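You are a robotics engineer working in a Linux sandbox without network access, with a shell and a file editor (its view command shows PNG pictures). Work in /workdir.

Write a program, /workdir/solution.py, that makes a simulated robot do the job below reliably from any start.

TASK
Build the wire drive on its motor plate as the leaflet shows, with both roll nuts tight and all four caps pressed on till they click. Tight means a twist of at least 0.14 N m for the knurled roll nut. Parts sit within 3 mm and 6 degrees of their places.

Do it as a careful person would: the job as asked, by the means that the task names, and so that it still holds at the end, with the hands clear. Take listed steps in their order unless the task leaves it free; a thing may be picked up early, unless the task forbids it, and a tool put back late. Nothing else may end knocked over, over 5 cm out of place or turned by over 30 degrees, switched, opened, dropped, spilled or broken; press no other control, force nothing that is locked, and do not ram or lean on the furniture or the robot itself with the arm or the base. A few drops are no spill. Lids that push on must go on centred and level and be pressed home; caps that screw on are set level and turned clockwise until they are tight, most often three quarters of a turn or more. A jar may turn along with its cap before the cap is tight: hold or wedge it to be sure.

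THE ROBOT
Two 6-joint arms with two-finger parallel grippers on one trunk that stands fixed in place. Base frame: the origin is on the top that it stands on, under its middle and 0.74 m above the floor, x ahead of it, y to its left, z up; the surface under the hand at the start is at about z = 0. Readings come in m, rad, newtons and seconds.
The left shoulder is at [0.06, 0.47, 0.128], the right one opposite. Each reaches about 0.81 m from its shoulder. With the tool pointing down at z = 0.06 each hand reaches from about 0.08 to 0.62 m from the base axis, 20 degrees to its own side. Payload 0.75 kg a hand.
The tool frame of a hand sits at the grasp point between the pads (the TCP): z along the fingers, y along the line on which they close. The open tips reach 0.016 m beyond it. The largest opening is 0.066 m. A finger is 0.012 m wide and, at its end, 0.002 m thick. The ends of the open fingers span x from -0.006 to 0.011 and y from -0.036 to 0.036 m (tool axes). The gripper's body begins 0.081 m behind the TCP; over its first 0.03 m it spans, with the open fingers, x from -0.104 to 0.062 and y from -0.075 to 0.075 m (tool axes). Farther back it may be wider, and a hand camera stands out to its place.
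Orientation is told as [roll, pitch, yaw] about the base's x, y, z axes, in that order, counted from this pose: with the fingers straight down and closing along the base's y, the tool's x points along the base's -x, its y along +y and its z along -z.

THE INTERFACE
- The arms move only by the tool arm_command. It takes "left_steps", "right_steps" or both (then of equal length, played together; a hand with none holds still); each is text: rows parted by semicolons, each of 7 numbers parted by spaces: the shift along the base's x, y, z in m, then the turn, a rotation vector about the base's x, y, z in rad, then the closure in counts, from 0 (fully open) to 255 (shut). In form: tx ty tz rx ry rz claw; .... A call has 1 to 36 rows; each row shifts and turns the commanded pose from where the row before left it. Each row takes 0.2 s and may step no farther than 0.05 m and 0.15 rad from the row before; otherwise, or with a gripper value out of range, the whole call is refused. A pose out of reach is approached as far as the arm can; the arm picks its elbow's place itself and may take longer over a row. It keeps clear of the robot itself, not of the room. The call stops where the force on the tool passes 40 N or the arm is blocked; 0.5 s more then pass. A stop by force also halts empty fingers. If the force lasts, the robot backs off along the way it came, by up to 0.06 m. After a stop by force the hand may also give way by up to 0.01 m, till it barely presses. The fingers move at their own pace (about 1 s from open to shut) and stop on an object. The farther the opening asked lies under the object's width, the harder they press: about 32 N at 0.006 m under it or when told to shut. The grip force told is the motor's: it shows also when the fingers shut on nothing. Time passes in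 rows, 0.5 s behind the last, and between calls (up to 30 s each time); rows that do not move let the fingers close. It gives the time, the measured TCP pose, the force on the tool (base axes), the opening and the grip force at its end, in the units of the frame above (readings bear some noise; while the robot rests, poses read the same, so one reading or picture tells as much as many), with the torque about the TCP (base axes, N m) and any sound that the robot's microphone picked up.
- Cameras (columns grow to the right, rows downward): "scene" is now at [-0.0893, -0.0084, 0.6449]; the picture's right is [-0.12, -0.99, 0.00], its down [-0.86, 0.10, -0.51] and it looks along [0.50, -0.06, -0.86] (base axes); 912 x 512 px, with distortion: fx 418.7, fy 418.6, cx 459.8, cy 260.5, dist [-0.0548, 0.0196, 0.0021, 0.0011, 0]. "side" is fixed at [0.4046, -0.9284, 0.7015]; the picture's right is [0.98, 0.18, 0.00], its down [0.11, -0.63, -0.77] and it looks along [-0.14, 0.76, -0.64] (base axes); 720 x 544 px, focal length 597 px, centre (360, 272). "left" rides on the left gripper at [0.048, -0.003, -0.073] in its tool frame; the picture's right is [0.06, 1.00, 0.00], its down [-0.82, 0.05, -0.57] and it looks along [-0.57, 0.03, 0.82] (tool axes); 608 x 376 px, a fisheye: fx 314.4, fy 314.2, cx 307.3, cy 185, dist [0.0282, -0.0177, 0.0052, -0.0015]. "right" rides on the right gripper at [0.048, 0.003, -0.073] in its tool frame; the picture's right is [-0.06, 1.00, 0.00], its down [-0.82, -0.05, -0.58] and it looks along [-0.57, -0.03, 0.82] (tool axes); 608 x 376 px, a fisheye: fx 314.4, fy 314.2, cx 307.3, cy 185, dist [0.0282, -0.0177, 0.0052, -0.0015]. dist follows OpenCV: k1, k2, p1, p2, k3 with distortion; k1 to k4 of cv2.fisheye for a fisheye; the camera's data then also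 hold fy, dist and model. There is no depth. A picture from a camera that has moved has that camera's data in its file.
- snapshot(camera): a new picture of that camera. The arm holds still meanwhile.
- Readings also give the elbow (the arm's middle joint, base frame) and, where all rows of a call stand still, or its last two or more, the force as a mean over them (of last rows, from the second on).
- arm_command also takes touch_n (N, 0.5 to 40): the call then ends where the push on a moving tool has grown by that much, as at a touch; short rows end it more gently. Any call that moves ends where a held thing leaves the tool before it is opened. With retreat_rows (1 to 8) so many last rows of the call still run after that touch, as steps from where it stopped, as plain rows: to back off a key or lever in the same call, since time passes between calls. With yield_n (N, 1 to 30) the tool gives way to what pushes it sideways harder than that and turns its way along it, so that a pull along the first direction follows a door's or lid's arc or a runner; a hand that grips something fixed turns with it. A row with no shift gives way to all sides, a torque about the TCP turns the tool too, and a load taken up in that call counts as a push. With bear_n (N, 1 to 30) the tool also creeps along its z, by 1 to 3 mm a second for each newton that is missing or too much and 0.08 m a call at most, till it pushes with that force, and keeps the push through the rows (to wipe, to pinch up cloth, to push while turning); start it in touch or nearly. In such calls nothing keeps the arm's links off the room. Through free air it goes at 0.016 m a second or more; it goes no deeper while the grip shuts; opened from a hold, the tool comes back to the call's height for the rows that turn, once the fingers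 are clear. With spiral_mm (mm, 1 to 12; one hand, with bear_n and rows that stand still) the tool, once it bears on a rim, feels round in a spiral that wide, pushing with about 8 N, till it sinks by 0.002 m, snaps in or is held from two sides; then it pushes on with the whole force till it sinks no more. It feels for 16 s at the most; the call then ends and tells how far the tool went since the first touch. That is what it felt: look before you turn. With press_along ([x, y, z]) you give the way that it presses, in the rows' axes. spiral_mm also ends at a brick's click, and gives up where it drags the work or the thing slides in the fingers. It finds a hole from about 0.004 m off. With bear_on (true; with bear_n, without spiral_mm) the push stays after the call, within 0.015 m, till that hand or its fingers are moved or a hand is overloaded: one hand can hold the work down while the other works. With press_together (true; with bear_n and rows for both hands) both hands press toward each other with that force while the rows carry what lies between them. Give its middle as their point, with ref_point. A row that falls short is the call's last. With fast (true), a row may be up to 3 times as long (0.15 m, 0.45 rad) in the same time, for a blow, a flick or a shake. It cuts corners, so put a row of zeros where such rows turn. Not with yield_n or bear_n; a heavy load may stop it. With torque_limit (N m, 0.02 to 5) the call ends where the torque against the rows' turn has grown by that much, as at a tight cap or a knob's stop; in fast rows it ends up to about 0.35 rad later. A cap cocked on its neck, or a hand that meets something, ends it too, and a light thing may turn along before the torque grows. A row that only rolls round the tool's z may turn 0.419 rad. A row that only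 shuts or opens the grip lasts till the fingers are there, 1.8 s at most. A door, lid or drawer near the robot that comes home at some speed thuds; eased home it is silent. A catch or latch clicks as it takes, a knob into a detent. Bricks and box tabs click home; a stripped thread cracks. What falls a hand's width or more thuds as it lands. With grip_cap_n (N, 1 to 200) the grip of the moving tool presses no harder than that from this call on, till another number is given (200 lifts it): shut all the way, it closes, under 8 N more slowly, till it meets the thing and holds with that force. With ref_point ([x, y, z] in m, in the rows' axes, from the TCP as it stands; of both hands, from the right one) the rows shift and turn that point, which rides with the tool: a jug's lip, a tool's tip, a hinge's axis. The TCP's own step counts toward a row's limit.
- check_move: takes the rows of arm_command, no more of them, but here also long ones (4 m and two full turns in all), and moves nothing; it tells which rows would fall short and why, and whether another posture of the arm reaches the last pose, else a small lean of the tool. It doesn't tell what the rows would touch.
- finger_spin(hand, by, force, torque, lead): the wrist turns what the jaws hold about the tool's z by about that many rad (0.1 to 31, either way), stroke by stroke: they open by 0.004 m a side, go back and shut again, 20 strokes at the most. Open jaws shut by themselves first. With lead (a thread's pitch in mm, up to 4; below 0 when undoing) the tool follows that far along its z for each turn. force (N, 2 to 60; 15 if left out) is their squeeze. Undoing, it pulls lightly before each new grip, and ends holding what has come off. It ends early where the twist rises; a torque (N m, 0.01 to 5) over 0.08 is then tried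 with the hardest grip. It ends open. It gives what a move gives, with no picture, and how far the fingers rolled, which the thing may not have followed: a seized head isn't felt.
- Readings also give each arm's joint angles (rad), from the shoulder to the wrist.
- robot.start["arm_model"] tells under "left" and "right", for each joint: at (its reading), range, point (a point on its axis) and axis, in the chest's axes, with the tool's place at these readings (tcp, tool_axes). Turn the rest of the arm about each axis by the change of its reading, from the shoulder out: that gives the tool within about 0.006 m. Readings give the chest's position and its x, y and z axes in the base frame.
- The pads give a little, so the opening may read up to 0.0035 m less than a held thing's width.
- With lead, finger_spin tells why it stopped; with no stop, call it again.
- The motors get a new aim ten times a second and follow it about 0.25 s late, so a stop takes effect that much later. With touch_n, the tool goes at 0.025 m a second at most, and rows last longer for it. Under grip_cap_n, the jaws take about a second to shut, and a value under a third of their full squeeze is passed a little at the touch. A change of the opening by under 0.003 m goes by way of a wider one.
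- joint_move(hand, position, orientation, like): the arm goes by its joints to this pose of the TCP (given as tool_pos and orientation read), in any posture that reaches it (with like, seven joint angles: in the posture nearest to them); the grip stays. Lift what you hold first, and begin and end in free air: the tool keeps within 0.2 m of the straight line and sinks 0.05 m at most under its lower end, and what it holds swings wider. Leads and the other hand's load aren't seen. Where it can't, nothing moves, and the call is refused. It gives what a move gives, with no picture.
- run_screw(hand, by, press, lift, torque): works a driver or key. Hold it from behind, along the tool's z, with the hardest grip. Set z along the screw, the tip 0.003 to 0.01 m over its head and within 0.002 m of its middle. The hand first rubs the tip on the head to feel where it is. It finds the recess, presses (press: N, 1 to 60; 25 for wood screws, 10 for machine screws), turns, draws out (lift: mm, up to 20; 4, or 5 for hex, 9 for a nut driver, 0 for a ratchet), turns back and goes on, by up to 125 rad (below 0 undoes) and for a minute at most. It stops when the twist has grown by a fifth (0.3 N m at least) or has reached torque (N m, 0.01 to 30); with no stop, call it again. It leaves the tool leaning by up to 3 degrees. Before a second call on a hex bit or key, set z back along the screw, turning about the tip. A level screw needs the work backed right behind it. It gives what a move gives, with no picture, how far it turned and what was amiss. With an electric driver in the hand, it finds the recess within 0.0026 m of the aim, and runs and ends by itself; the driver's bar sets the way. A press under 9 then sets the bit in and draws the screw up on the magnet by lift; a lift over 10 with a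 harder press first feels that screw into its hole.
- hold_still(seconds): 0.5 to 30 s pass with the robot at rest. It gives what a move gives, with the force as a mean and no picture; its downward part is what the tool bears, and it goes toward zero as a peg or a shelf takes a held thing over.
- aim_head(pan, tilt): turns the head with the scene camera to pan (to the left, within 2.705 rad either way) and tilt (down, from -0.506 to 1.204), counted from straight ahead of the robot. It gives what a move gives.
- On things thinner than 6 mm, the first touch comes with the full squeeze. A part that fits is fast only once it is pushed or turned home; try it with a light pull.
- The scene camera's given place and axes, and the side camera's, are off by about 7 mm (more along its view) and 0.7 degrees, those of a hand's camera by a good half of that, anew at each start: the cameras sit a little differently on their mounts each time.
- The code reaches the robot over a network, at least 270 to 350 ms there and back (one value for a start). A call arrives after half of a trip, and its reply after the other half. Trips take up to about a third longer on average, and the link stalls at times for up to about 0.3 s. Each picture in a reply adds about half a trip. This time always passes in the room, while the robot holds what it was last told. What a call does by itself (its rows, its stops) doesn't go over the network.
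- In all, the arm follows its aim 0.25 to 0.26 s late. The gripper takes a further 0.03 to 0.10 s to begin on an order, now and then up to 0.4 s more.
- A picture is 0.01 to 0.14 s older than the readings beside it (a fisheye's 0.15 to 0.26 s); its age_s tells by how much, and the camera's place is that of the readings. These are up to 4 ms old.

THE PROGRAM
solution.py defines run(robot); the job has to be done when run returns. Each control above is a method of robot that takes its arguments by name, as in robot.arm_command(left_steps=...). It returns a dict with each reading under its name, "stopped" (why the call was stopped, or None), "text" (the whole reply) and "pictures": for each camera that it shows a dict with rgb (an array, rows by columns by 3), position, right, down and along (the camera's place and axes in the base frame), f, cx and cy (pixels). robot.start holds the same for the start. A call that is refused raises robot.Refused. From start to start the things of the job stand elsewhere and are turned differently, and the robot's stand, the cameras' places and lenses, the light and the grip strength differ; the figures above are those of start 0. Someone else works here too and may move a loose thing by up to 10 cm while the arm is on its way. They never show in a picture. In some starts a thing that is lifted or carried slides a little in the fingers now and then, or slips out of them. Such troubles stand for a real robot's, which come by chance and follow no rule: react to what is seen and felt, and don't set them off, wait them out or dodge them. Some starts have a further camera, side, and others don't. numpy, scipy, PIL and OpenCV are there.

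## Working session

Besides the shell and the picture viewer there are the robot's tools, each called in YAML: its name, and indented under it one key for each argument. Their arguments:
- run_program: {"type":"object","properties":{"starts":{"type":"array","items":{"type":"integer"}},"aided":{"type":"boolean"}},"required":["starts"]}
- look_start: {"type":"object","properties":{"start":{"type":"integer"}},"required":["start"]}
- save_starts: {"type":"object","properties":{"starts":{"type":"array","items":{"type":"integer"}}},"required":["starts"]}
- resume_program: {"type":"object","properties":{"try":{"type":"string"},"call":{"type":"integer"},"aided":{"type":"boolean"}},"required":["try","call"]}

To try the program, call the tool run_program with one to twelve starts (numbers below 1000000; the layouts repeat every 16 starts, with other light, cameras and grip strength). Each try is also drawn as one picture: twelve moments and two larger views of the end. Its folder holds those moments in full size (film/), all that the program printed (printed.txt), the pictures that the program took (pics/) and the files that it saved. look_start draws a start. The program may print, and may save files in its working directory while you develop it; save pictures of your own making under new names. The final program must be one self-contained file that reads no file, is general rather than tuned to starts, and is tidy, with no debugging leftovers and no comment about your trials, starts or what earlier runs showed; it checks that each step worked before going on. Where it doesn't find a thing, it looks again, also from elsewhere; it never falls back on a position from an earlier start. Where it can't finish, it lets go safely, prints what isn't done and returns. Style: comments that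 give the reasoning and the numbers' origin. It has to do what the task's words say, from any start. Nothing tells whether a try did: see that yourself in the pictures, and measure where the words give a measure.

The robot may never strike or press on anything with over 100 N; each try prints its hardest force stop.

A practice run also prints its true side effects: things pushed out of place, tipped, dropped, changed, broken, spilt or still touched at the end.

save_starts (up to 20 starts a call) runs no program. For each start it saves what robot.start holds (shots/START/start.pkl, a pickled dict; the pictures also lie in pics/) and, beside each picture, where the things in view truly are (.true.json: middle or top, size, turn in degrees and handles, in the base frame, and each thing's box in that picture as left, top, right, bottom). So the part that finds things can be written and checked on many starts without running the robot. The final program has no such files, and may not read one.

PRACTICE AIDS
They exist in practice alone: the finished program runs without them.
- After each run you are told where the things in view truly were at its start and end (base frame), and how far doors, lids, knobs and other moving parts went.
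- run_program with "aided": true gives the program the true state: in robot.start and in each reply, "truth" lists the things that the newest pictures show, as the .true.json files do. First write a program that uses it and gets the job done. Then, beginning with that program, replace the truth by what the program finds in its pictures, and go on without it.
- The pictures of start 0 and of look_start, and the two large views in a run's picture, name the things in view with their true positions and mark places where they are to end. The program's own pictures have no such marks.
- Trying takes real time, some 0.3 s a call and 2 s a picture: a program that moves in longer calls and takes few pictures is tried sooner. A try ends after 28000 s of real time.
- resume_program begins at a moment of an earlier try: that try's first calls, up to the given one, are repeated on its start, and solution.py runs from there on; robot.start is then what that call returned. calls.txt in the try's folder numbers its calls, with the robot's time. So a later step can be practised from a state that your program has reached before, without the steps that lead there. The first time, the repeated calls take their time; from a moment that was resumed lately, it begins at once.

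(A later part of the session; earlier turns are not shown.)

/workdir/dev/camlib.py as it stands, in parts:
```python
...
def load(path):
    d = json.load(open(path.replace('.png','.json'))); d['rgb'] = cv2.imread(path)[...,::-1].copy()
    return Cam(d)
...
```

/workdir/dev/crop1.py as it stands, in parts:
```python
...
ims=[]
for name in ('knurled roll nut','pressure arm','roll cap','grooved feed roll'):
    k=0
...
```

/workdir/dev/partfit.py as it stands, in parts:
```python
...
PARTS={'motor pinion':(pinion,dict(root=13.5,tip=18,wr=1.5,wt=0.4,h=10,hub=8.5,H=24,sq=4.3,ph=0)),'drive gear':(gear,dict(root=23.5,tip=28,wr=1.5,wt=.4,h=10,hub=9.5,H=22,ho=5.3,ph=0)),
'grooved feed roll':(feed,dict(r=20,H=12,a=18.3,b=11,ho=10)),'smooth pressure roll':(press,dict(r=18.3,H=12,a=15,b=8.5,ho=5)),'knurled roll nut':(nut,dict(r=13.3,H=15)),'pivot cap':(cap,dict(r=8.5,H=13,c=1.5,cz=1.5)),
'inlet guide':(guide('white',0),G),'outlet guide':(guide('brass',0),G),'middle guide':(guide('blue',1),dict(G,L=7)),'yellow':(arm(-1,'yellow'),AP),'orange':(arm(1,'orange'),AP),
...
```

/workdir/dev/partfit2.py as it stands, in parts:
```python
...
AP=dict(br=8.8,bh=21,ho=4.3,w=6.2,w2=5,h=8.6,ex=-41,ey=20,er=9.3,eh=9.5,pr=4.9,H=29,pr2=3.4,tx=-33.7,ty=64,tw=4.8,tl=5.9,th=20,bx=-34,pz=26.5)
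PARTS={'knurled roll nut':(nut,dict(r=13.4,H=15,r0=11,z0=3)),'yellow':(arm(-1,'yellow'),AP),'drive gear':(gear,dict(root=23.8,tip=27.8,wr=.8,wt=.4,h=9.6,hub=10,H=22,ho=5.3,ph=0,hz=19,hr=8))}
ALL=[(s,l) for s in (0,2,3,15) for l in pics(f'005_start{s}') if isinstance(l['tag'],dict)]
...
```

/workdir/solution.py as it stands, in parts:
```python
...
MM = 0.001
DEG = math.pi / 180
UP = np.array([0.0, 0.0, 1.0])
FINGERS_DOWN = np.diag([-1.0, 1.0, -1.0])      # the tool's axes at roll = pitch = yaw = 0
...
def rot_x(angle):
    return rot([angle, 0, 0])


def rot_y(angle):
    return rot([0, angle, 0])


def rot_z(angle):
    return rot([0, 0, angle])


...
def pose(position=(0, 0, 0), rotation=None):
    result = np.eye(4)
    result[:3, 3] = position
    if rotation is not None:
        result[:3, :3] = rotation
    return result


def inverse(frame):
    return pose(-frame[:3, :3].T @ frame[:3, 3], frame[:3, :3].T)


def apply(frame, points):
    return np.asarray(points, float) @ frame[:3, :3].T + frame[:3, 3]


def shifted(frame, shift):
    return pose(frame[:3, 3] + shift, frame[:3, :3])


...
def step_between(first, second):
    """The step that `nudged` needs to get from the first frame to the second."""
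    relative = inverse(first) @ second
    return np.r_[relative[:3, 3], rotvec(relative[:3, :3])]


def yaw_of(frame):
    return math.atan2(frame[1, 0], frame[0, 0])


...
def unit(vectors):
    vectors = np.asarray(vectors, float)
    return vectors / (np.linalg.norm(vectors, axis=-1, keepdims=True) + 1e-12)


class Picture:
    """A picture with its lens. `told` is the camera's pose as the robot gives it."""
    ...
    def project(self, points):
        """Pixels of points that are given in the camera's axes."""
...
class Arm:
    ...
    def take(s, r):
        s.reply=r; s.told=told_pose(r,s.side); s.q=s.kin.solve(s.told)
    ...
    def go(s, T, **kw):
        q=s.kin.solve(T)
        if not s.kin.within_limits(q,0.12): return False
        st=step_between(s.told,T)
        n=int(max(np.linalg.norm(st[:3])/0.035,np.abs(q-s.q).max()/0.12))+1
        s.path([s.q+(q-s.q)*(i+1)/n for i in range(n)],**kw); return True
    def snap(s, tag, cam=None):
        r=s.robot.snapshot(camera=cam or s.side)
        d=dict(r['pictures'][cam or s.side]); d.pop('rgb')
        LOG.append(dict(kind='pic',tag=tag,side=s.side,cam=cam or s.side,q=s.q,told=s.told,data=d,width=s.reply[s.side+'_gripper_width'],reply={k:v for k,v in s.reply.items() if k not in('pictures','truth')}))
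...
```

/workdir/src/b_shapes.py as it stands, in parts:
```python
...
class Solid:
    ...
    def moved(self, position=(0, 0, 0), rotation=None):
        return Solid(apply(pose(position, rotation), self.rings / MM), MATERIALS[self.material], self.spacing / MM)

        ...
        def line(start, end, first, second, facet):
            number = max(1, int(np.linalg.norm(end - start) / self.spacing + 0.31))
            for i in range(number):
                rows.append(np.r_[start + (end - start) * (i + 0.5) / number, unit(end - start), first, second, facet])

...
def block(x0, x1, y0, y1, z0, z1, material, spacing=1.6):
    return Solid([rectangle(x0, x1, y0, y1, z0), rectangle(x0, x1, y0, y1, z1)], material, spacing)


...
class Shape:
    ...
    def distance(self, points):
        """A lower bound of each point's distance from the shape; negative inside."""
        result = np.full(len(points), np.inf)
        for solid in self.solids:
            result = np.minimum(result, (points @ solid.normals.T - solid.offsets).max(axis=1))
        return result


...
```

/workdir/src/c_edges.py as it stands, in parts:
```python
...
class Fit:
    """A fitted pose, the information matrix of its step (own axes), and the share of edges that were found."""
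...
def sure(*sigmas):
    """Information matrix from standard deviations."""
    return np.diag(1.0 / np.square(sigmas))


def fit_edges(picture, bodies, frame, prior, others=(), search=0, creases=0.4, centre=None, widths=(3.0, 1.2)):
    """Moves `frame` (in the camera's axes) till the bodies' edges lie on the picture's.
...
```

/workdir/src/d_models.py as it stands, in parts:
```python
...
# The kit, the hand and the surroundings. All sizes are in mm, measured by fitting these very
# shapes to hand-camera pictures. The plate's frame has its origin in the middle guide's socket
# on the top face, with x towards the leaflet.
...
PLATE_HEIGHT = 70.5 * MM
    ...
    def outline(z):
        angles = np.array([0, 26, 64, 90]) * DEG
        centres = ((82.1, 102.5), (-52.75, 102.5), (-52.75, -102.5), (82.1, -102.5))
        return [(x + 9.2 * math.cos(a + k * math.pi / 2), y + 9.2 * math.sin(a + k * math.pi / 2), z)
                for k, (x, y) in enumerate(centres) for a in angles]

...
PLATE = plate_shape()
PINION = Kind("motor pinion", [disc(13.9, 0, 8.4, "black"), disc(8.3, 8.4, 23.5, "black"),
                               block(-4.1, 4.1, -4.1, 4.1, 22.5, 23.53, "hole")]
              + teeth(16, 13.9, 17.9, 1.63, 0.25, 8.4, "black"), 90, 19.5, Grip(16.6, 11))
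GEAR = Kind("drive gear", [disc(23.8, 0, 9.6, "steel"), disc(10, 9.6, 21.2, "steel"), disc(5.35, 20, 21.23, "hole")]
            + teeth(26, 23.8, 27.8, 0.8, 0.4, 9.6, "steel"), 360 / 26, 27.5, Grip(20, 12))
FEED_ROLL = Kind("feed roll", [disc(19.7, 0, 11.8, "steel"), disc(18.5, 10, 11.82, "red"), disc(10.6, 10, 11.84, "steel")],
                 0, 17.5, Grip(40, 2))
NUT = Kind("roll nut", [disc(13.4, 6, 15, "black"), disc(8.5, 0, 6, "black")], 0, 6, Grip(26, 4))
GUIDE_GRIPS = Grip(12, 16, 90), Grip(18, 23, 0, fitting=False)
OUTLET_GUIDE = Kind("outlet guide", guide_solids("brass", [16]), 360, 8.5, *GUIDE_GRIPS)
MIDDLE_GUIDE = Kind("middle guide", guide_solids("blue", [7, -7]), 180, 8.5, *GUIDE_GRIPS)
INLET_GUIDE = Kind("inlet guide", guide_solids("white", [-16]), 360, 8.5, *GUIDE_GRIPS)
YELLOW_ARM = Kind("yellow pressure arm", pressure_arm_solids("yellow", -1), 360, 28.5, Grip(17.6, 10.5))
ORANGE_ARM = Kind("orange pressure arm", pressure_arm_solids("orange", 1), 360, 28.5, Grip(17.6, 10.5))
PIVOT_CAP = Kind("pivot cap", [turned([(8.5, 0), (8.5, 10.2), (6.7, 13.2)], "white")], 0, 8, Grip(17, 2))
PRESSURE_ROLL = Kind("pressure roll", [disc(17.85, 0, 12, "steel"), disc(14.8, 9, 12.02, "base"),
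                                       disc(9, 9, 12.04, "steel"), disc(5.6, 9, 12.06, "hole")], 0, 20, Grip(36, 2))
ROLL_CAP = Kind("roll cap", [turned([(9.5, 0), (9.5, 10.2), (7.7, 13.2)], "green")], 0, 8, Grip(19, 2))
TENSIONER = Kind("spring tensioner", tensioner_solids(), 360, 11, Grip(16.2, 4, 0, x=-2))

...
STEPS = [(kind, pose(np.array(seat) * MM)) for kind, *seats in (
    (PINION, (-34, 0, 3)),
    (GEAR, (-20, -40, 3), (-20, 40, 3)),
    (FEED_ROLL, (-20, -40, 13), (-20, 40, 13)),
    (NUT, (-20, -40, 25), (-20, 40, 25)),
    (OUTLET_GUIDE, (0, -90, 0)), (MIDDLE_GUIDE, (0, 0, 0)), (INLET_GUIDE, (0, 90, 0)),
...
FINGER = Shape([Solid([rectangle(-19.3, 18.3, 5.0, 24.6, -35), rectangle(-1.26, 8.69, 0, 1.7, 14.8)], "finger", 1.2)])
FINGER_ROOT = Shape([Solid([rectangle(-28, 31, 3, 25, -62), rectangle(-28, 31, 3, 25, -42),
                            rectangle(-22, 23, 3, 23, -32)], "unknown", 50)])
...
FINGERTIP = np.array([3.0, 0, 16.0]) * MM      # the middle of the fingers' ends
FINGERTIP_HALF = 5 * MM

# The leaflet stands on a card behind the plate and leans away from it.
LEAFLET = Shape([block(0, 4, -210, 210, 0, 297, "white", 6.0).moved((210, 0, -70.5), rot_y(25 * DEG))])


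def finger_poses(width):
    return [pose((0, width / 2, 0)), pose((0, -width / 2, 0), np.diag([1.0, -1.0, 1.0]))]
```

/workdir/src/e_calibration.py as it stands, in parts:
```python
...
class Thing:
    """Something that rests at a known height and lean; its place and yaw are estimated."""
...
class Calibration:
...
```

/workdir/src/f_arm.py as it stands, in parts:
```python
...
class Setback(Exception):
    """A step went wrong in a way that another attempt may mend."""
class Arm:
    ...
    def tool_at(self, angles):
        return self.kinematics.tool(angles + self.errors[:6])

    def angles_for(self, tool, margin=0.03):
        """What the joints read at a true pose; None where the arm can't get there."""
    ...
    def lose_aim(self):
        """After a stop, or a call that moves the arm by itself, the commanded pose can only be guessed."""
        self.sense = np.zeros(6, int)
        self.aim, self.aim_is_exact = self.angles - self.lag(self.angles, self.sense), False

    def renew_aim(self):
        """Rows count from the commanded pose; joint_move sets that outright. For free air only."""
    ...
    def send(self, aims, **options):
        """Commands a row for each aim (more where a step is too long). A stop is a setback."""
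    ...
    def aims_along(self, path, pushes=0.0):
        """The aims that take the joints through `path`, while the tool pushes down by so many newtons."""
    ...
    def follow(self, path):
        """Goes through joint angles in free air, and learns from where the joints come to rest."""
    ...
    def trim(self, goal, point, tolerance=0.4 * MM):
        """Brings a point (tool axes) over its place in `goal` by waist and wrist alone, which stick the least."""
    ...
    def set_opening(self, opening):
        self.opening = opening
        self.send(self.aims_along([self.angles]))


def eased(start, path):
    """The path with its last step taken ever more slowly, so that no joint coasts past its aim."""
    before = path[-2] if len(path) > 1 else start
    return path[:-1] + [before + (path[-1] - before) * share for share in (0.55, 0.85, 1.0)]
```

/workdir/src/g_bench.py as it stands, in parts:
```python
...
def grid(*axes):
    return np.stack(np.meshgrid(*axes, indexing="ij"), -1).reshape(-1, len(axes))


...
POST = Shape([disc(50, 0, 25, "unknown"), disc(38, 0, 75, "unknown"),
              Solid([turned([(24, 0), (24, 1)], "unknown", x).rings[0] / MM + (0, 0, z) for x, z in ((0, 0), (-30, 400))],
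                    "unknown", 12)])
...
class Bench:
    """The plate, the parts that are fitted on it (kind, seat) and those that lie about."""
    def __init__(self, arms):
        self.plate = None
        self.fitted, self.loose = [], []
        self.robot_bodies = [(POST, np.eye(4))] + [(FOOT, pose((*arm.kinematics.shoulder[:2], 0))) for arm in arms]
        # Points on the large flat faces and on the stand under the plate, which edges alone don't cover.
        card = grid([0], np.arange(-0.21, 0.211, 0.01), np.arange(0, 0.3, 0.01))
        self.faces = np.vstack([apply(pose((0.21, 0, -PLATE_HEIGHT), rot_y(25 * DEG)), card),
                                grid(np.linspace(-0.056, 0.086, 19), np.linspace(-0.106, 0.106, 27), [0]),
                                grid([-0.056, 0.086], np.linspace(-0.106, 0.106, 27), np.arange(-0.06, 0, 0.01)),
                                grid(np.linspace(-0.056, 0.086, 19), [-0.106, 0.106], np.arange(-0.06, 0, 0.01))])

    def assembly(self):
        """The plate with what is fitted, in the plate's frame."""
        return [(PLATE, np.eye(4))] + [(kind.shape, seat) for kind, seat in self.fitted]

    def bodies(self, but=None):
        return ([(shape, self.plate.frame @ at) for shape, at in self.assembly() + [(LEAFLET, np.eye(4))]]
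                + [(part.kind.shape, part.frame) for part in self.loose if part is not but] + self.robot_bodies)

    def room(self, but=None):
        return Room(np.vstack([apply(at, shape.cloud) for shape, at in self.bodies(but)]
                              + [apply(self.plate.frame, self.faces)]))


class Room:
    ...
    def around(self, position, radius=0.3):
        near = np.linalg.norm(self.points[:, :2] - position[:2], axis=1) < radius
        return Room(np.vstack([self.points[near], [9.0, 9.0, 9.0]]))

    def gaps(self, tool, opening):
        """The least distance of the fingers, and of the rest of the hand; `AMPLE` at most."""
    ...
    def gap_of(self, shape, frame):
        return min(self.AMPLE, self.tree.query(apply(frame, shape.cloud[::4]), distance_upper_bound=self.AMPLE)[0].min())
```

View /workdir/tmp/a.png

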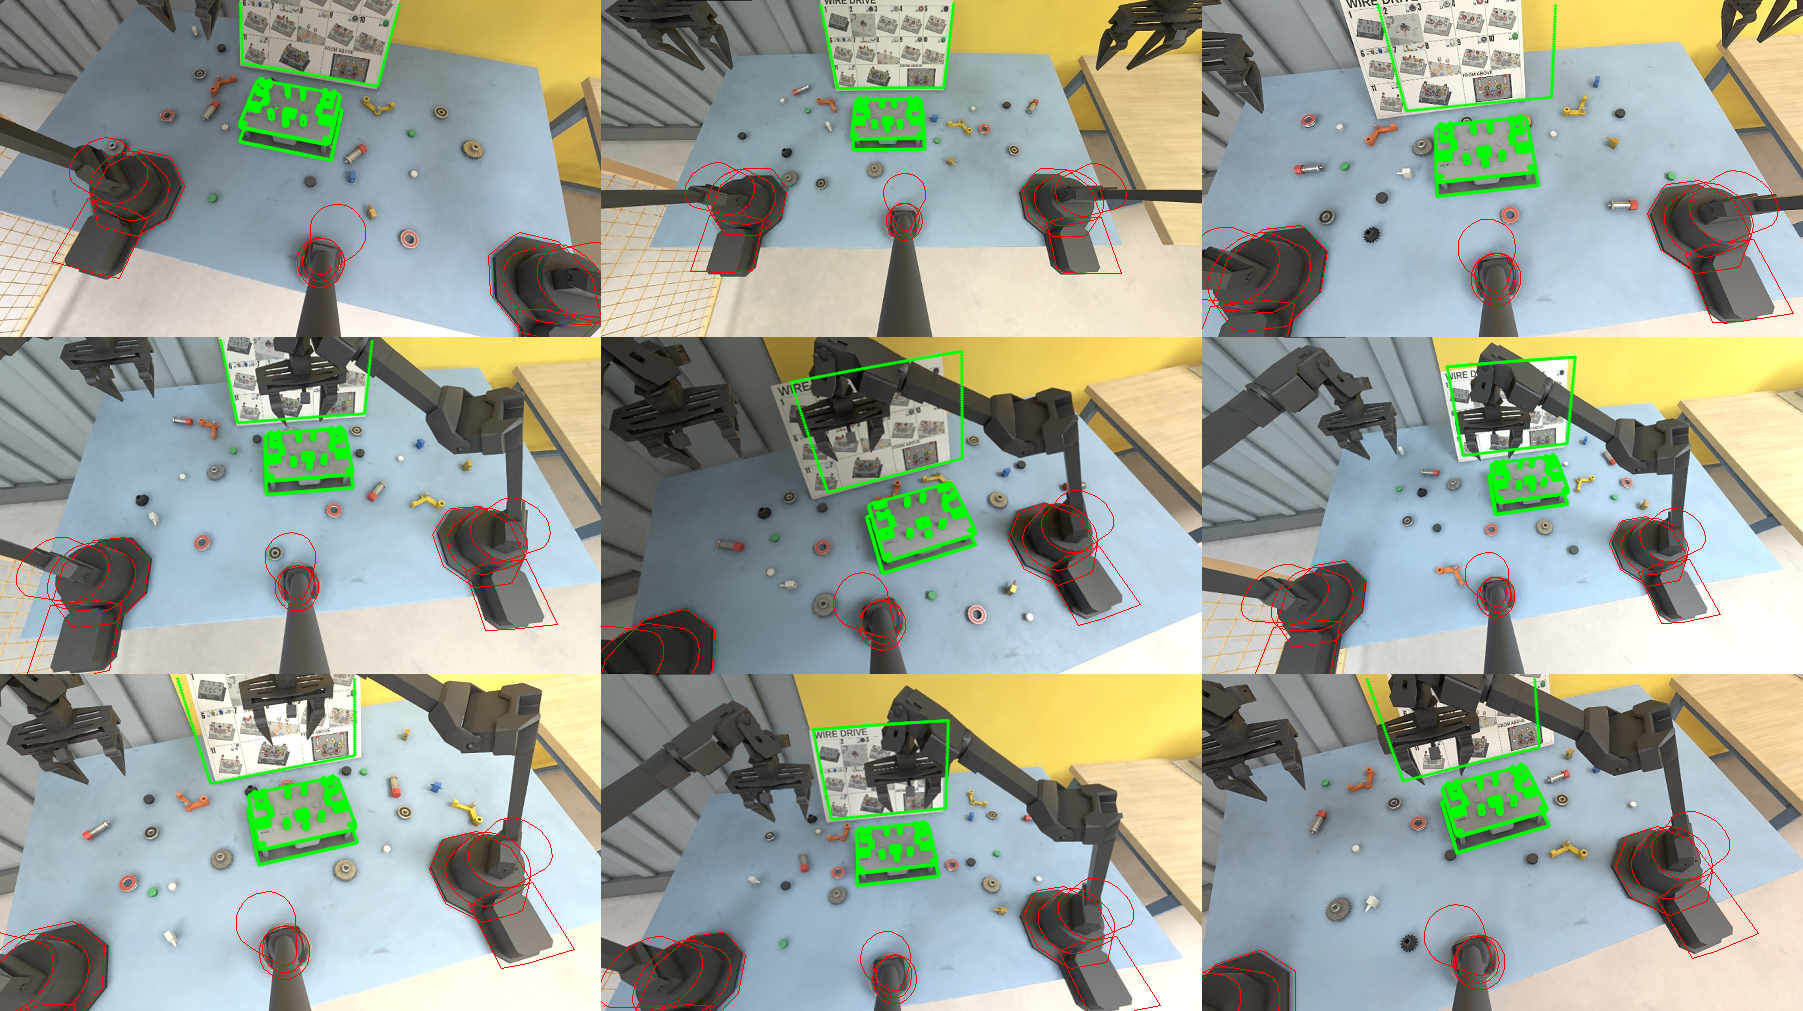

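```bash
cd /workdir; python3 - <<'E'
s=open('src/d_models.py').read()
s=s.replace('''# The leaflet stands on a card behind the plate and leans away from it.
LEAFLET = Shape([block(0, 4, -210, 210, 0, 297, "white", 6.0).moved((210, 0, -70.5), rot_y(25 * DEG))])
''','''# The leaflet, an A3 card, leans away from the plate; its frame is in the middle of its foot.
LEAFLET_LEAN = rot_y(25 * DEG)
LEAFLET = Shape([block(0, 4, -210, 210, 0, 297, "white", 6.0).moved(rotation=LEAFLET_LEAN)])
''')
open('src/d_models.py','w').write(s)
s=open('src/g_bench.py').read()
s=s.replace("(-30, 400)","(-75, 400)")
s=s.replace("self.plate = None\n","self.plate = self.leaflet = None\n")
s=s.replace('''        card = grid([0], np.arange(-0.21, 0.211, 0.01), np.arange(0, 0.3, 0.01))
        self.faces = np.vstack([apply(pose((0.21, 0, -PLATE_HEIGHT), rot_y(25 * DEG)), card),
                                grid(''','''        self.card = grid([0], np.arange(-0.21, 0.211, 0.01), np.arange(0, 0.3, 0.01)) @ LEAFLET_LEAN.T
        self.faces = np.vstack([grid(''')
s=s.replace("self.assembly() + [(LEAFLET, np.eye(4))]]","self.assembly()] + [(LEAFLET, self.leaflet)]")
s=s.replace("+ [apply(self.plate.frame, self.faces)]))","+ [apply(self.plate.frame, self.faces), apply(self.leaflet, self.card)]))")
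open('src/g_bench.py','w').write(s)
E
cat > src/h_planning.py <<'E'
from g_bench import *


# ----------------------------------------------------------------------------------------------
# Planning: which arm grips a part how, and by which way it travels
# ----------------------------------------------------------------------------------------------

PICK_SLACK = 14 * MM                           # how much wider than the part the fingers come down
RELEASE_SLACK = 7 * MM                         # and how much wider they open among the parts on the plate
HOVER = 22 * MM                                # a part waits this far over what it will meet first


class Grasp:
    """The tool's pose in a part's frame. It may lean about the line on which the fingers close."""

    def __init__(self, grip, yaw, lean):
        self.grip, self.lean = grip, lean
        turn = rot_z(yaw) @ rot_y(lean) @ FINGERS_DOWN
        bite = 3 * MM                          # the pads bear this far behind their ends
        height = bite * math.cos(lean) + FINGERTIP_HALF * abs(math.sin(lean))
        self.frame = pose(grip.point + height * UP - turn @ (FINGERTIP - bite * UP), turn)


class Plan:
    """One carry. `goal` is where the part is left: its seat, or a spot on the table from which it goes on."""

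    def __init__(self, cost, arm, grasp, goal, final):
        self.cost, self.arm, self.grasp, self.goal, self.final = cost, arm, grasp, goal, final


def posture_cost(arm, tool, rise):
    """Infinite unless the arm reaches a pose and can rise straight from it; it grows towards the limits."""
    low, high = arm.angles_for(tool, 0.15), arm.angles_for(shifted(tool, rise * UP), 0.15)
    if low is None or high is None:
        return math.inf
    return 4 * max(0.0, 0.7 - high[2]) + 0.15 * abs(low[5]) + 2 * max(0.0, abs(low[5]) - 2.6)


def crowding_cost(room, tool, opening, least):
    """Infinite where the fingers would come within `least` of something, on the way down or at its end."""
    fingers, hand = np.min([room.gaps(shifted(tool, rise * UP), opening) for rise in (0, 0.015, 0.04)], axis=0)
    if fingers < least or hand < least + 2 * MM:
        return math.inf
    return 4 * math.exp(-(fingers - least) / (3 * MM)) + 4 * math.exp(-(hand - least) / (8 * MM))


def pick_options(arms, room, part):
    """(cost, arm, grasp) for each way to take up a part, the cheapest first."""
    room, options = room.around(part.frame[:3, 3]), []
    for grip in part.kind.grips:
        for yaw, lean in grid(grip.yaws, np.arange(-40, 41, 10) * DEG):
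            grasp = Grasp(grip, yaw, lean)
            tool = part.frame @ grasp.frame
            costs = [posture_cost(arm, tool, 0.035) for arm in arms]
            if min(costs) < math.inf:
                crowding = crowding_cost(room, tool, grip.width + PICK_SLACK, 2 * MM) + abs(lean) / (20 * DEG)
                options += [(cost + crowding, arm, grasp) for cost, arm in zip(costs, arms)]
    return sorted((option for option in options if option[0] < math.inf), key=lambda option: option[0])


class Seating:
    """The ways to bring a kind of part to its seat (in the base frame)."""

    def __init__(self, room, kind, seat):
        self.room, self.kind, self.seat, self.known = room.around(seat[:3, 3]), kind, seat, {}

    def best(self, arm, grasp):
        """The cost and the part's pose for the best of the turns in which it fits its seat."""
        # A nut is spun about the tool's axis, so that must be the nut's too.
        if not grasp.grip.fitting or abs(grasp.lean) > (0 if self.kind is NUT else MOST_LEAN) + 0.01:
            return math.inf, None
        options = []
        for turn in np.arange(0, 2 * math.pi - 0.01, self.kind.period or 15 * DEG):
            goal = self.seat @ pose(rotation=rot_z(turn))
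            tool = goal @ grasp.frame
            key = arm, grasp.grip, grasp.lean, round(yaw_of(tool) / (5 * DEG))
            if key not in self.known:
                cost = posture_cost(arm, tool, self.kind.lead + HOVER) + abs(grasp.lean) / (10 * DEG)
                if cost < math.inf:
                    cost += crowding_cost(self.room, tool, grasp.grip.width + RELEASE_SLACK, 0.5 * MM)
                self.known[key] = cost
            options.append((self.known[key], goal))
        return min(options, key=lambda option: option[0])


def free_spots(room, radius):
    """Spots on the table with room for a part and a hand, and a cost for their being cramped."""
    spots = grid(np.arange(0.08, 0.5, 0.015), np.arange(-0.42, 0.421, 0.015))
    any_thing = cKDTree(room.points[:, :2]).query(spots)[0] - radius
    tall_thing = cKDTree(room.points[room.points[:, 2] > 0.05, :2]).query(spots)[0]
    costs = 4 * np.exp(-any_thing / 0.015) + 12 * np.exp(-tall_thing / 0.03)
    usable = (any_thing > 0.012) & (tall_thing > 0.04)
    return spots[usable], costs[usable]


def plan_carry(arms, room, part, seat, shunned=lambda arm, grasp: 0.0):
    """The best next carry for a part: to its seat if one grasp does it well, or else to a handier spot."""
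    picks = sorted(((cost + shunned(arm, grasp), arm, grasp) for cost, arm, grasp in pick_options(arms, room, part)),
                   key=lambda option: option[0])
    if not picks:
        raise Setback("no hand can get at the " + part.kind.name)
    seating, best = Seating(room, part.kind, seat), Plan(math.inf, None, None, None, False)
    for cost, arm, grasp in picks:
        if cost < best.cost:
            more, goal = seating.best(arm, grasp)
            if cost + more < best.cost:
                best = Plan(cost + more, arm, grasp, goal, True)

    # From a free spot, the arm that reaches the seat best can take the part upright and at any yaw.
    grip = part.kind.grips[0]
    onward = {arm: min(seating.best(arm, Grasp(grip, yaw, 0.0))[0] for yaw in grip.yaws) + 3.0 for arm in arms}
    if picks[0][0] + min(onward.values()) < best.cost:
        spots, costs = free_spots(room, np.linalg.norm((part.kind.shape.corners - grip.point)[:, :2], axis=1).max())
        reaches = {arm: np.linalg.norm(spots - arm.kinematics.shoulder[:2], axis=1) for arm in arms}
        costs = costs + np.min([onward[arm] + np.interp(reach, [0.18, 0.28, 0.52, 0.575, 0.58], [3, 0, 0, 1, 50])
                                for arm, reach in reaches.items()], axis=0)
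        for giver in arms:
            handy = np.argsort(costs + np.interp(reaches[giver], [0.18, 0.28, 0.52, 0.575, 0.66], [3, 0, 0, 1, 6]))[:12]
            for cost, arm, grasp in [pick for pick in picks if pick[1] is giver][:12]:
                for i, yaw in ((i, yaw) for i in handy for yaw in np.arange(0, 360, 30) * DEG):
                    if cost + costs[i] >= best.cost:
                        continue
                    goal = pose((*spots[i], 0), rot_z(yaw))
                    total = cost + costs[i] + posture_cost(arm, goal @ grasp.frame, 0.035)
                    if total < best.cost:
                        total += crowding_cost(room, goal @ grasp.frame, grasp.grip.width + PICK_SLACK, 4 * MM)
                    if total < best.cost:
                        best = Plan(total, arm, grasp, goal, False)
    if best.arm is None:
        raise Setback("no way found to bring the %s to its seat" % part.kind.name)
    return best


def climb(arm, tool, height):
    """Joint angles that raise the tool to a height, as straight up as the arm's reach allows."""
    path = []
    inward = unit((arm.kinematics.shoulder - tool[:3, 3]) * (1, 1, 0))
    while tool[2, 3] < height - 1e-4:
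        tool = shifted(tool, min(0.025, height - tool[2, 3]) * UP)
        for _ in range(12):
            angles = arm.angles_for(tool, 0.0)
            if angles is not None and angles[2] > 0.4:
                break
            tool = shifted(tool, 5 * MM * inward)
        else:
            break
        path.append(angles)
    return path


def between(first, second):
    count = max(1, math.ceil(np.max(np.abs(second - first) / (0.08, 0.08, 0.12, 0.14, 0.12, 0.135))))
    return [first + (second - first) * (i + 1) / count for i in range(count)]


def route(arm, room, goal, load=None):
    """Joint angles from here to a pose: up, across and down, higher and closer in only where that is needed.

    `load` is the held shape and its pose in the tool's axes.
    """
    end = arm.angles_for(goal, 0.0)
    if end is None:
        raise Setback("out of the %s arm's reach" % arm.side)

    def drawn_in(angles, radius):
        tool = arm.tool_at(angles)
        outward = (tool[:3, 3] - arm.kinematics.shoulder) * (1, 1, 0)
        reach = np.linalg.norm(outward)
        result = arm.angles_for(shifted(tool, outward * (np.clip(reach, 0.22, radius) / reach - 1)), 0.0)
        return angles if result is None else result

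    def least_gap(path):
        tools = [arm.tool_at(angles) for angles in path]
        return min(min(*room.gaps(tool, arm.opening), room.gap_of(load[0], tool @ load[1]) if load else 1.0)
                   for tool in tools)

    options = []
    for height, radius in grid([0.17, 0.24, 0.32], [0.7, 0.45, 0.33, 0.23]):
        up, down = [arm.angles] + climb(arm, arm.tool, height), [end] + climb(arm, goal, height)
        corners = [up[-1], drawn_in(up[-1], radius), drawn_in(down[-1], radius), down[-1]]
        across = [angles for first, second in zip(corners, corners[1:]) if np.abs(second - first).max() > 1e-4
                  for angles in between(first, second)] or [down[-1]]
        options.append((least_gap(across), up[1:] + across + down[-2::-1]))
        if options[-1][0] > 18 * MM:
            break
    gap, path = max(options, key=lambda option: option[0])
    if gap < 4 * MM:
        raise Setback("the %s arm has no clear way" % arm.side)
    return eased(arm.angles, path)


MOST_LEAN = 20 * DEG
E
cat > src/i_finding.py <<'E'
from h_planning import *


# ----------------------------------------------------------------------------------------------
# Finding the plate, the leaflet and the parts
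# ----------------------------------------------------------------------------------------------

def find_plate(picture):
    """Fits the plate to a picture from the head, beginning where its black sockets and its rim match best."""
    cell, half = 3 * MM, 50
    xs, ys = np.arange(-0.05, 0.7, cell), np.arange(-0.5, 0.5, cell)
    pixels = picture.project(apply(inverse(picture.told), grid(xs, ys, [PLATE_HEIGHT + 5 * MM])))
    above = cv2.remap(picture.rgb[..., 2].astype(np.float32), pixels.reshape(len(xs), len(ys), 2).astype(np.float32),
                      None, cv2.INTER_LINEAR, borderMode=cv2.BORDER_REPLICATE)
    above = cv2.GaussianBlur(np.log(above + 15), (0, 0), 1.0)
    span = np.arange(-half, half + 1) * cell
    points, size = grid(span, span, [0.5 * MM]), (len(span), len(span))
    black = Shape(solid for solid in PLATE.solids if solid.material == MATERIAL["black"]).distance(points) < 2 * MM
    beyond_rim = Shape(PLATE.solids[:1]).distance(points - 3 * MM * UP)
    pattern, mask = np.where(black, -2.0, 0.5 * (beyond_rim > 0)), beyond_rim < 12 * MM
    guesses = []
    for yaw in range(-180, 180, 4):
        turn = cv2.getRotationMatrix2D((half, half), yaw, 1)
        template, weight = (cv2.warpAffine(layer.reshape(size).astype(np.float32), turn, size) for layer in (pattern, mask))
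        scores = np.nan_to_num(cv2.matchTemplate(above, template, cv2.TM_CCOEFF_NORMED, mask=weight), posinf=0)
        i, j = np.unravel_index(np.where(scores < 1, scores, 0).argmax(), scores.shape)
        guesses.append((scores[i, j], pose((xs[i + half], ys[j + half], PLATE_HEIGHT), rot_z(yaw * DEG))))
    return max((fit_edges(picture, [(PLATE, np.eye(4))], inverse(picture.told) @ guess,
                          sure(0.02, 0.02, 0.007, 0.012, 0.012, 0.1), search=6)
                for _, guess in sorted(guesses, key=lambda guess: -guess[0])[:5]), key=lambda fit: fit.score)


def find_leaflet(picture, camera, plate):
    """The leaflet's pose: it stands some 0.2 m behind the plate, more or less to one side."""
    fits = [fit_edges(picture, [(LEAFLET, np.eye(4))], inverse(camera) @ plate @ pose((0.2, y, -PLATE_HEIGHT)),
                      sure(0.03, 0.03, 0.001, 0.003, 0.003, 0.01), search=16, widths=(5, 2.5, 1.2))
            for y in np.arange(-0.2, 0.21, 0.04)]
    best = max(fits, key=lambda fit: fit.score)
    log("leaflet", round(best.score, 2), np.round((inverse(plate) @ camera @ best.frame)[:3, 3], 3))  # dev
    return camera @ best.frame


class View:
    """A hand camera's picture with the arm's readings at that time."""

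    def __init__(self, arm):
        self.arm, self.angles, self.width = arm, arm.angles, arm.width
        self.picture = Picture(arm.robot.snapshot(camera=arm.side)["pictures"][arm.side])

    @property
    def camera(self):
        return self.arm.tool_at(self.angles) @ self.arm.mount

    def fingers(self, shapes=(FINGER, FINGER_ROOT)):
        return [(shape, inverse(self.arm.mount) @ at) for at in finger_poses(self.width) for shape in shapes]

    def seen(self, bodies):
        to_camera = inverse(self.camera)
        return [(shape, to_camera @ at) for shape, at in bodies]

    def expect(self, frame, *sigmas):
        """A pose in the camera's axes, and the information about it: its own doubt joins the calibration's."""
        slopes, expected = Calibration.slopes(self.arm, self.angles, frame)
        return expected, np.linalg.inv(2 * slopes @ self.arm.doubt @ slopes.T + np.diag(np.square(sigmas)))
E
cat > src/j_job.py <<'E'
from i_finding import *


# ----------------------------------------------------------------------------------------------
# The job
# ----------------------------------------------------------------------------------------------

def level(frame, height):
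    return pose((*frame[:2, 3], height), rot_z(yaw_of(frame)))


class Job:
    def __init__(self, robot):
        self.robot = robot
        self.arms = [Arm(robot, side) for side in ("left", "right")]
        self.calibration = Calibration(self.arms)
        self.bench = Bench(self.arms)

    # -- Getting about ---------------------------------------------------------------------------

    @staticmethod
    def rest_pose(arm):
        return pose(arm.kinematics.shoulder * (1, 1, 0) + (0.24, 0, 0.24), FINGERS_DOWN)

    def travel(self, arm, goal, part=None, held=None):
        """Goes to a pose in free air, once the other arm is out of the way."""
        room = self.bench.room(but=part if held is not None else None)
        for other in self.arms:
            if other is not arm and abs(other.angles[0]) > 0.3:
                self.drive(other, room, self.rest_pose(other))
        self.drive(arm, room, goal, None if held is None else (part.kind.shape, held))

    @staticmethod
    def drive(arm, room, goal, load=None):
        if not arm.aim_is_exact:
            rise = climb(arm, arm.tool, 0.17)
            if rise:
                arm.follow(rise)
            arm.renew_aim()
        arm.follow(route(arm, room, goal, load))

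    # -- Getting to know the bench ---------------------------------------------------------------

    def head_picture(self, pan, tilt):
        self.robot.aim_head(pan=pan, tilt=tilt)
        return Picture(self.robot.snapshot(camera="scene")["pictures"]["scene"])

    def find_fixtures(self):
        for arm in self.arms:
            # Nothing is known yet, so each hand is first drawn in at its height and only then swung aside.
            arm.renew_aim()
            rest = arm.angles_for(self.rest_pose(arm))
            drawn_in = np.r_[arm.angles[0], rest[1:5], arm.angles[5]]
            arm.follow(between(arm.angles, drawn_in) + between(drawn_in, rest))
        for pan, tilt in ((0, 0.95), (0.4, 0.95), (-0.4, 0.95), (0, 1.2)):
            picture = self.head_picture(pan, tilt)
            fit = find_plate(picture)
            log("plate", round(fit.score, 2), np.round((picture.told @ fit.frame)[:3, 3], 3))  # dev
            if fit.score > 0.55:
                self.bench.plate = Thing(None, level(picture.told @ fit.frame, PLATE_HEIGHT))
                self.bench.leaflet = find_leaflet(picture, self.bench.plate.frame @ inverse(fit.frame),
                                                  self.bench.plate.frame)
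                return
        raise Setback("the motor plate is not in sight")

    def sight_fingers(self, view):
        arm = view.arm
        prior = sure(0.004, 0.004, 0.004, 0.006, 0.006, 0.006)
        fit = fit_edges(view.picture, [(FINGER, at) for at in finger_poses(view.width)], inverse(arm.mount), prior,
                        view.fingers([FINGER_ROOT]), search=30, creases=0, widths=(12, 8, 4, 2))
        fit = fit_edges(view.picture, [(FINGER, at) for at in finger_poses(view.width)], fit.frame, prior,
                        [(FINGER_ROOT, fit.frame @ at) for at in finger_poses(view.width)], creases=0,
                        centre=inverse(arm.mount))
        show("fingers", view, fit)  # dev
        if fit.score > 0.7:
            self.calibration.add(arm, view.angles, None, fit, 0.06)
        return fit.score > 0.7

    def sight_plate(self, view, others=()):
        plate = self.bench.plate
        known = sum(arm is view.arm and thing is plate for arm, _, thing, _, _ in self.calibration.sightings)
        others = view.fingers() + list(others)
        if known >= 3:
            expected, prior = view.expect(plate.frame, 0.002, 0.002, 0.002, 0.01, 0.01, 0.01)
            fit = fit_edges(view.picture, self.bench.assembly(), expected, prior, others, search=10)
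        else:
            # The wrist may be rolled by several degrees, which no shift of the outline makes up for.
            expected, prior = view.expect(plate.frame, 0.012, 0.012, 0.004, 0.01, 0.01, 0.02)
            fit = Fit(expected)
            for turn in (0, -0.06, 0.06, -0.12, 0.12, -0.18, 0.18):
                if fit.score < 0.6:
                    rough = fit_edges(view.picture, self.bench.assembly(), expected @ pose(rotation=rot_z(turn)), prior,
                                      others, search=80, widths=(6, 4))
                    fine = fit_edges(view.picture, self.bench.assembly(), rough.frame, prior, others, search=8,
                                     widths=(5, 3, 1.2))
                    fit = max(fit, fine, key=lambda option: option.score)
        show("plate", view, fit, expected)  # dev
        if fit.score > 0.52 and fit.count > 150:
            self.calibration.add(view.arm, view.angles, plate, fit, 0.1)
            return True
        return False

    def viewpoint(self, arm, target, yaw, lean, distance):
        """A pose from which the hand looks at a point; it leans out further where the arm falls short."""
        outward = target - arm.kinematics.shoulder
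        heading = rot_z(math.atan2(outward[1], outward[0]))
        room = self.bench.room()
        for more in np.r_[0, 10, -10, 20, -20, 30, 40, 50, 60] * DEG:
            turn = heading @ rot_y(lean[0] - more) @ rot_x(lean[1]) @ rot_z(yaw) @ FINGERS_DOWN
            sight_line = apply(arm.mount, unit([0, -0.25, 1]) * distance)      # just past the fingertips
            tool = pose(target - turn @ sight_line, turn)
            if arm.angles_for(tool, 0.2) is not None and min(room.gaps(tool, arm.OPEN)) > 0.028 and tool[2, 3] > 0.07:
                return tool
        return None

    def calibrate(self, arm):
        """Looks at the own fingers and then at the plate from several sides."""
        sightings = 0
        for number, (yaw, pitch, roll) in enumerate(np.array(
                [(0, 0, 0), (-60, 0, 15), (-130, 0, 0), (-20, -25, -15), (60, 5, -15), (130, -10, 10), (20, 20, 0)]) * DEG):
            tool = self.viewpoint(arm, apply(self.bench.plate.frame, (0.015, 0, 0)), yaw, (pitch, roll), 0.215)
            if tool is None:
                continue
            arm.opening = (66, 66, 45, 66, 55, 35, 66)[number] * MM
            self.travel(arm, tool)
            view = View(arm)
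            self.sight_fingers(view)
            sightings += self.sight_plate(view)
        log("calibrated", arm.side, sightings, np.round(arm.errors * 1000), np.round(np.sqrt(np.diag(arm.doubt)) * 1000, 1), np.round(self.bench.plate.frame[:3, 3], 4))  # dev
        if sightings < 3:
            raise Setback("the %s hand's camera doesn't make out the plate" % arm.side)

    # -- Taking a part up ------------------------------------------------------------------------

    def sight_part(self, view, part, doubt):
        """Fits a part on the table that is thought to lie within about `doubt` of its place."""
        expected, prior = view.expect(part.frame, doubt, doubt, 0.002, 0.01, 0.01, 0.1)
        reach = int(np.clip(2.5 * doubt * view.picture.focal[0] / np.linalg.norm(expected[:3, 3]), 6, 70))
        others = view.fingers() + view.seen(self.bench.bodies(but=part))
        turns = [0] if doubt < 0.005 or not part.kind.period else np.array([0, -1, 1]) * min(0.12, part.kind.period / 3)
        fit = max((fit_edges(view.picture, [(part.kind.shape, np.eye(4))], expected @ pose(rotation=rot_z(turn)), prior,
                             others, search=reach, widths=(4, 2.5, 1.2)) for turn in turns), key=lambda fit: fit.score)
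        show(part.kind.name, view, fit, expected)  # dev
        if fit.score < 0.42:
            return False
        part.frame = level(view.camera @ fit.frame, 0.0)
        self.calibration.add(view.arm, view.angles, part, fit, 0.7 * part.kind.shape.radius)
        return True

    def pick(self, part, plan):
        """Takes the part up and gives its pose in the tool's axes."""
        arm, grasp = plan.arm, plan.grasp
        arm.opening = arm.OPEN
        tool = part.frame @ grasp.frame
        self.travel(arm, arm.tool_at(climb(arm, tool, tool[2, 3] + 0.065)[-1]))
        if not self.sight_part(View(arm), part, 0.012):
            self.bench.loose.remove(part)
            raise Setback("the %s is no longer where it was" % part.kind.name)
        arm.opening = max(grasp.grip.width + PICK_SLACK, 0.036)
        arm.follow(eased(arm.angles, arm.line(shifted(part.frame @ grasp.frame, 0.03 * UP), 0.02, least=2)
                         + arm.line(part.frame @ grasp.frame, 0.01, shifted(part.frame @ grasp.frame, 0.03 * UP), 3)))
        if not self.sight_part(View(arm), part, 0.002):
            self.bench.loose.remove(part)
            raise Setback("the %s is not between the fingers" % part.kind.name)
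        arm.trim(part.frame @ grasp.frame, FINGERTIP, 0.7 * MM)
        held = inverse(arm.tool) @ part.frame
        arm.set_opening(0.0)
        log("  gripped", round(arm.width * 1000, 1), "off", np.round(step_between(part.frame @ grasp.frame, arm.tool) * 1000, 1), arm.force)  # dev
        if not -4.5 * MM < arm.width - grasp.grip.width < 2.5 * MM:
            arm.set_opening(grasp.grip.width + PICK_SLACK)
            raise Setback("the fingers didn't close on the " + part.kind.name)
        held[1, 3] -= apply(held, grasp.grip.point)[1]         # the fingers have centred it
        arm.go(shifted(arm.tool, 0.03 * UP))
        return self.sight_held(View(arm), part, held)

    def sight_held(self, view, part, held):
        """The held part's pose in the tool's axes, fitted near `held`."""
        expected = inverse(view.arm.mount) @ held
        fit = fit_edges(view.picture, [(part.kind.shape, np.eye(4))], expected,
                        sure(0.001, 0.001, 0.0002, 0.004, 0.004, 0.05),
                        view.fingers() + view.seen(self.bench.bodies(but=part)), search=8)
        show("held " + part.kind.name, view, fit, expected)  # dev
        return view.arm.mount @ fit.frame if fit.score > 0.42 else held

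    def set_down(self, part, plan, held):
        arm = plan.arm
        tool = plan.goal @ inverse(held)
        self.travel(arm, shifted(tool, 0.025 * UP), part, held)
        path = arm.line(shifted(tool, -1 * MM * UP), 5 * MM)
        arm.send(arm.aims_along(path + path[-1:], [0] * len(path) + [2.0]))
        part_now = Thing(part.kind, level(arm.tool @ held, 0.0))
        self.bench.loose[self.bench.loose.index(part)] = part_now
        log("  set down", np.round((arm.tool @ held)[:3, 3] * 1000, 1))  # dev
        arm.set_opening(plan.grasp.grip.width + PICK_SLACK)
        arm.go(shifted(arm.tool, 0.03 * UP))

    # -- Fitting it ------------------------------------------------------------------------------

    def insert(self, part, plan, held, seat):
        arm, kind = plan.arm, part.kind

        def tool_for(height):
            return shifted(self.bench.plate.frame @ seat @ inverse(held), height * UP)

        def report(tag, heard=""):  # dev
            log("  ", tag, np.round(step_between(level(self.bench.plate.frame @ seat, seat[2, 3] + PLATE_HEIGHT) @ pose(rotation=seat[:3, :3].T), arm.tool @ held @ pose(rotation=seat[:3, :3].T)) * 1000, 1), arm.force, arm.moment, round(arm.width * 1000, 1), extras(heard))  # dev

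        self.travel(arm, tool_for(kind.lead + HOVER), part, held)
        view = View(arm)
        held = self.sight_held(view, part, held)
        self.sight_plate(view, [(kind.shape, inverse(arm.mount) @ held)])
        arm.go(tool_for(kind.lead + 4 * MM), 6 * MM)
        arm.trim(tool_for(0), held[:3, 3])
        report("over")  # dev
        View(arm)  # dev
        path = arm.line(tool_for(0), 3 * MM)
        report("down", arm.send(arm.aims_along(path)))
        for push in (4, 8) + ((14, 20, 26) if kind in (PIVOT_CAP, ROLL_CAP) else ()):
            report("push %d" % push, arm.send(arm.aims_along(path[-1:] * 2, push)))
        View(arm)  # dev
        if kind is NUT:
            arm.send(arm.aims_along([arm.angles], 3))
            reply = arm.take(self.robot.finger_spin(hand=arm.side, by=20, force=25, torque=0.22, lead=1.5))
            report("spin", reply["text"])  # dev
            arm.lose_aim()
        arm.set_opening(plan.grasp.grip.width + RELEASE_SLACK)
        report("open")  # dev
        self.bench.loose.remove(part)
        self.bench.fitted.append((kind, seat))
        arm.go(shifted(arm.tool, 0.028 * UP))
        arm.set_opening(arm.OPEN)
        View(arm)  # dev
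        tell_truth(self, kind, seat)  # dev

    def bring(self, kind, seat):
        for _ in range(5):
            try:
                part = aided_find(self, kind, seat)
                plan = plan_carry(self.arms, self.bench.room(but=part), part, self.bench.plate.frame @ seat)
                log(kind.name, np.round(part.frame[:2, 3], 3), plan.arm.side, "cost %.1f" % plan.cost, "lean %.0f" % (plan.grasp.lean / DEG), "final" if plan.final else np.round(plan.goal[:2, 3], 3), clock())  # dev
                turned_seat = inverse(self.bench.plate.frame) @ plan.goal
                held = self.pick(part, plan)
                if plan.final:
                    return self.insert(part, plan, held, turned_seat)
                self.set_down(part, plan, held)
            except Setback as setback:
                print("Setback:", setback)

    def run(self):
        self.find_fixtures()
        for arm in self.arms:
            self.calibrate(arm)
        aided_survey(self)
        for number, (kind, seat) in enumerate(STEPS):
            if kind is GEAR:
                seat = seat @ pose(rotation=rot_z(-math.copysign(3.5 * DEG, seat[1, 3])))
            if number in ONLY:
                self.bring(kind, seat)


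def run(robot):
    Job(robot).run()
E
cat > dev/z_debug.py <<'E'

# ---- development only ----
import time, pickle, os, traceback
np.set_printoptions(suppress=True, linewidth=200)
T0 = time.time(); DBG = dict(truth=[], n=0, t=0, shots=[], tape=[], last=[])
FULL = open('full.txt', 'w')
def log(*a, level=1):
    print('[%d]' % DBG['n'], *a, file=FULL, flush=True)
def clock(): return 't=%.0f real=%.0f cpu=%.0f' % (DBG['t'], time.time() - T0, time.process_time())
def extras(text): return ' | '.join(x for x in text.split('\n') if x and not x.startswith(('left_', 'right_', 'chest', 'head', 't:', 'left joints', 'right joints')))
def show(tag, view, fit, expected=None):
    log('    see', tag, '%.2f' % fit.score, fit.count, '' if expected is None else np.round(step_between(expected, fit.frame) * 1000, 1))
    if hasattr(fit, 'outline'):
        DBG['shots'].append(dict(tag=tag, n=view.picture.n, score=fit.score, px=view.picture.project(apply(fit.frame, fit.outline.points)).astype('f2' if 0 else 'f4'), found=fit.found > 0.4))
_pinit = Picture.__init__
def _pi(self, data): _pinit(self, data); self.n = DBG['n']
Picture.__init__ = _pi
class Tap:
    def __init__(s, robot):
        s._r = robot; s.start = robot.start; s.Refused = robot.Refused; s.note('start', {}, robot.start)
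    def note(s, name, kw, r):
        DBG['t'] = r.get('t', DBG['t'])
        if r.get('pictures') and r.get('truth'):
            tr = r['truth']; tr = tr['things'] if isinstance(tr, dict) else tr; DBG['last'] = tr
            for t in tr:
                if 'centre' in t: DBG['truth'] = [u for u in DBG['truth'] if not (u['name'] == t['name'] and np.linalg.norm(np.subtract(u['centre'], t['centre'])) < 0.015)] + [t]
        c = dict(r); c['pictures'] = {k: {a: b for a, b in v.items() if a != 'rgb'} for k, v in (r.get('pictures') or {}).items()}
        DBG['tape'].append((name, kw, c))
    def __getattr__(s, name):
        f = getattr(s._r, name)
        def call(**kw):
            DBG['n'] += 1
            try: r = f(**kw)
            except s.Refused as e:
                DBG['tape'].append((name, kw, str(e))); raise
            s.note(name, kw, r)
            if name != 'snapshot' and extras(r['text']): log('      ~', name, extras(r['text']))
            return r
        return call
TRUE = {'motor pinion': [(PINION, 0)], 'drive gear': [(GEAR, 0)], 'grooved feed roll': [(FEED_ROLL, 0)], 'knurled roll nut': [(NUT, 0)], 'outlet guide': [(OUTLET_GUIDE, 3)], 'middle guide': [(MIDDLE_GUIDE, 3)], 'inlet guide': [(INLET_GUIDE, 1)],
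        'pressure arm': [(YELLOW_ARM, 1), (ORANGE_ARM, 1)], 'pivot cap': [(PIVOT_CAP, 0)], 'smooth pressure roll': [(PRESSURE_ROLL, 0)], 'roll cap': [(ROLL_CAP, 0)], 'spring tensioner': [(TENSIONER, 1)]}
def true_frame(t, kind):
    k = dict(TRUE[t['name']])[kind]
    return pose([*t['centre'][:2], t['foot_top_z'][0]], rot_z((t['yaw'] + 90 * k) * DEG)) @ pose([*-kind.shape.centre[:2], 0])
def aided_update(job):
    for t in DBG['truth']:
        if t['name'] in TRUE and t['foot_top_z'][0] < 0.002 and t['tilt'] < 5:
            kind = TRUE[t['name']][-1 if t['centre'][1] > job.bench.plate.frame[1, 3] else 0][0]; F = true_frame(t, kind)
            have = sum(p.kind is kind for p in job.bench.loose) + sum(k is kind for k, _ in job.bench.fitted)
            if have < sum(k is kind for k, _ in STEPS) and all(np.linalg.norm(p.frame[:3, 3] - F[:3, 3]) > 0.02 for p in job.bench.loose): job.bench.loose.append(Thing(kind, F))
def aided_survey(job):
    for pan in (0.8, -0.8): job.head_picture(pan, 1.0)
    aided_update(job); log('known', len(job.bench.loose), clock())
def aided_find(job, kind, seat):
    if not any(p.kind is kind for p in job.bench.loose):
        DBG['truth'] = [t for t in DBG['last'] if 'centre' in t]; aided_survey(job)
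    c = [p for p in job.bench.loose if p.kind is kind]
    if not c: raise Setback('no ' + kind.name)
    return max(c, key=lambda p: p.frame[1, 3] * np.sign(seat[1, 3]))
def tell_truth(job, kind, seat):
    S = job.bench.plate.frame @ seat
    for t in DBG['last']:
        if kind in dict(TRUE.get(t['name'], [])) and np.linalg.norm(true_frame(t, kind)[:3, 3] - S[:3, 3]) < 0.035:
            F = true_frame(t, kind); log('   TRUE', t['centre'], t['foot_top_z'], 'yaw', t['yaw'], 'tilt', t['tilt'], 'off', np.round((F - S)[:3, 3] * 1000))
_run = run
def run(robot):
    try: _run(Tap(robot))
    except Exception: traceback.print_exc(); log(traceback.format_exc())
    log('end', clock()); print(clock())
    pickle.dump(dict(shots=DBG['shots'], tape=DBG['tape']), open('dbg.pkl', 'wb'))
E
cat > dev/build.py <<'E'
"""build.py [final] [python statements appended to a dev build]"""
import sys, glob, re
final = sys.argv[1:2] == ['final']
out = ''
for f in sorted(glob.glob('/workdir/src/[a-z]_*.py')):
    s = re.sub(r'^from [a-z]_\w+ import \*\n', '', open(f).read())
    if final: s = ''.join(l for l in s.splitlines(True) if not l.rstrip().endswith('# dev'))
    out += s
if not final: out += open('/workdir/dev/z_debug.py').read() + '\n'.join(sys.argv[1:]) + '\n'
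open('/workdir/solution.py', 'w').write(out); compile(out, 'solution.py', 'exec'); print(len(out.splitlines()), 'lines')
E
python3 dev/build.py "ONLY=range(3)"; python3 -m pyflakes solution.py 2>&1 | head
```

```text
1549 lines
python3.13: No module named pyflakes
```

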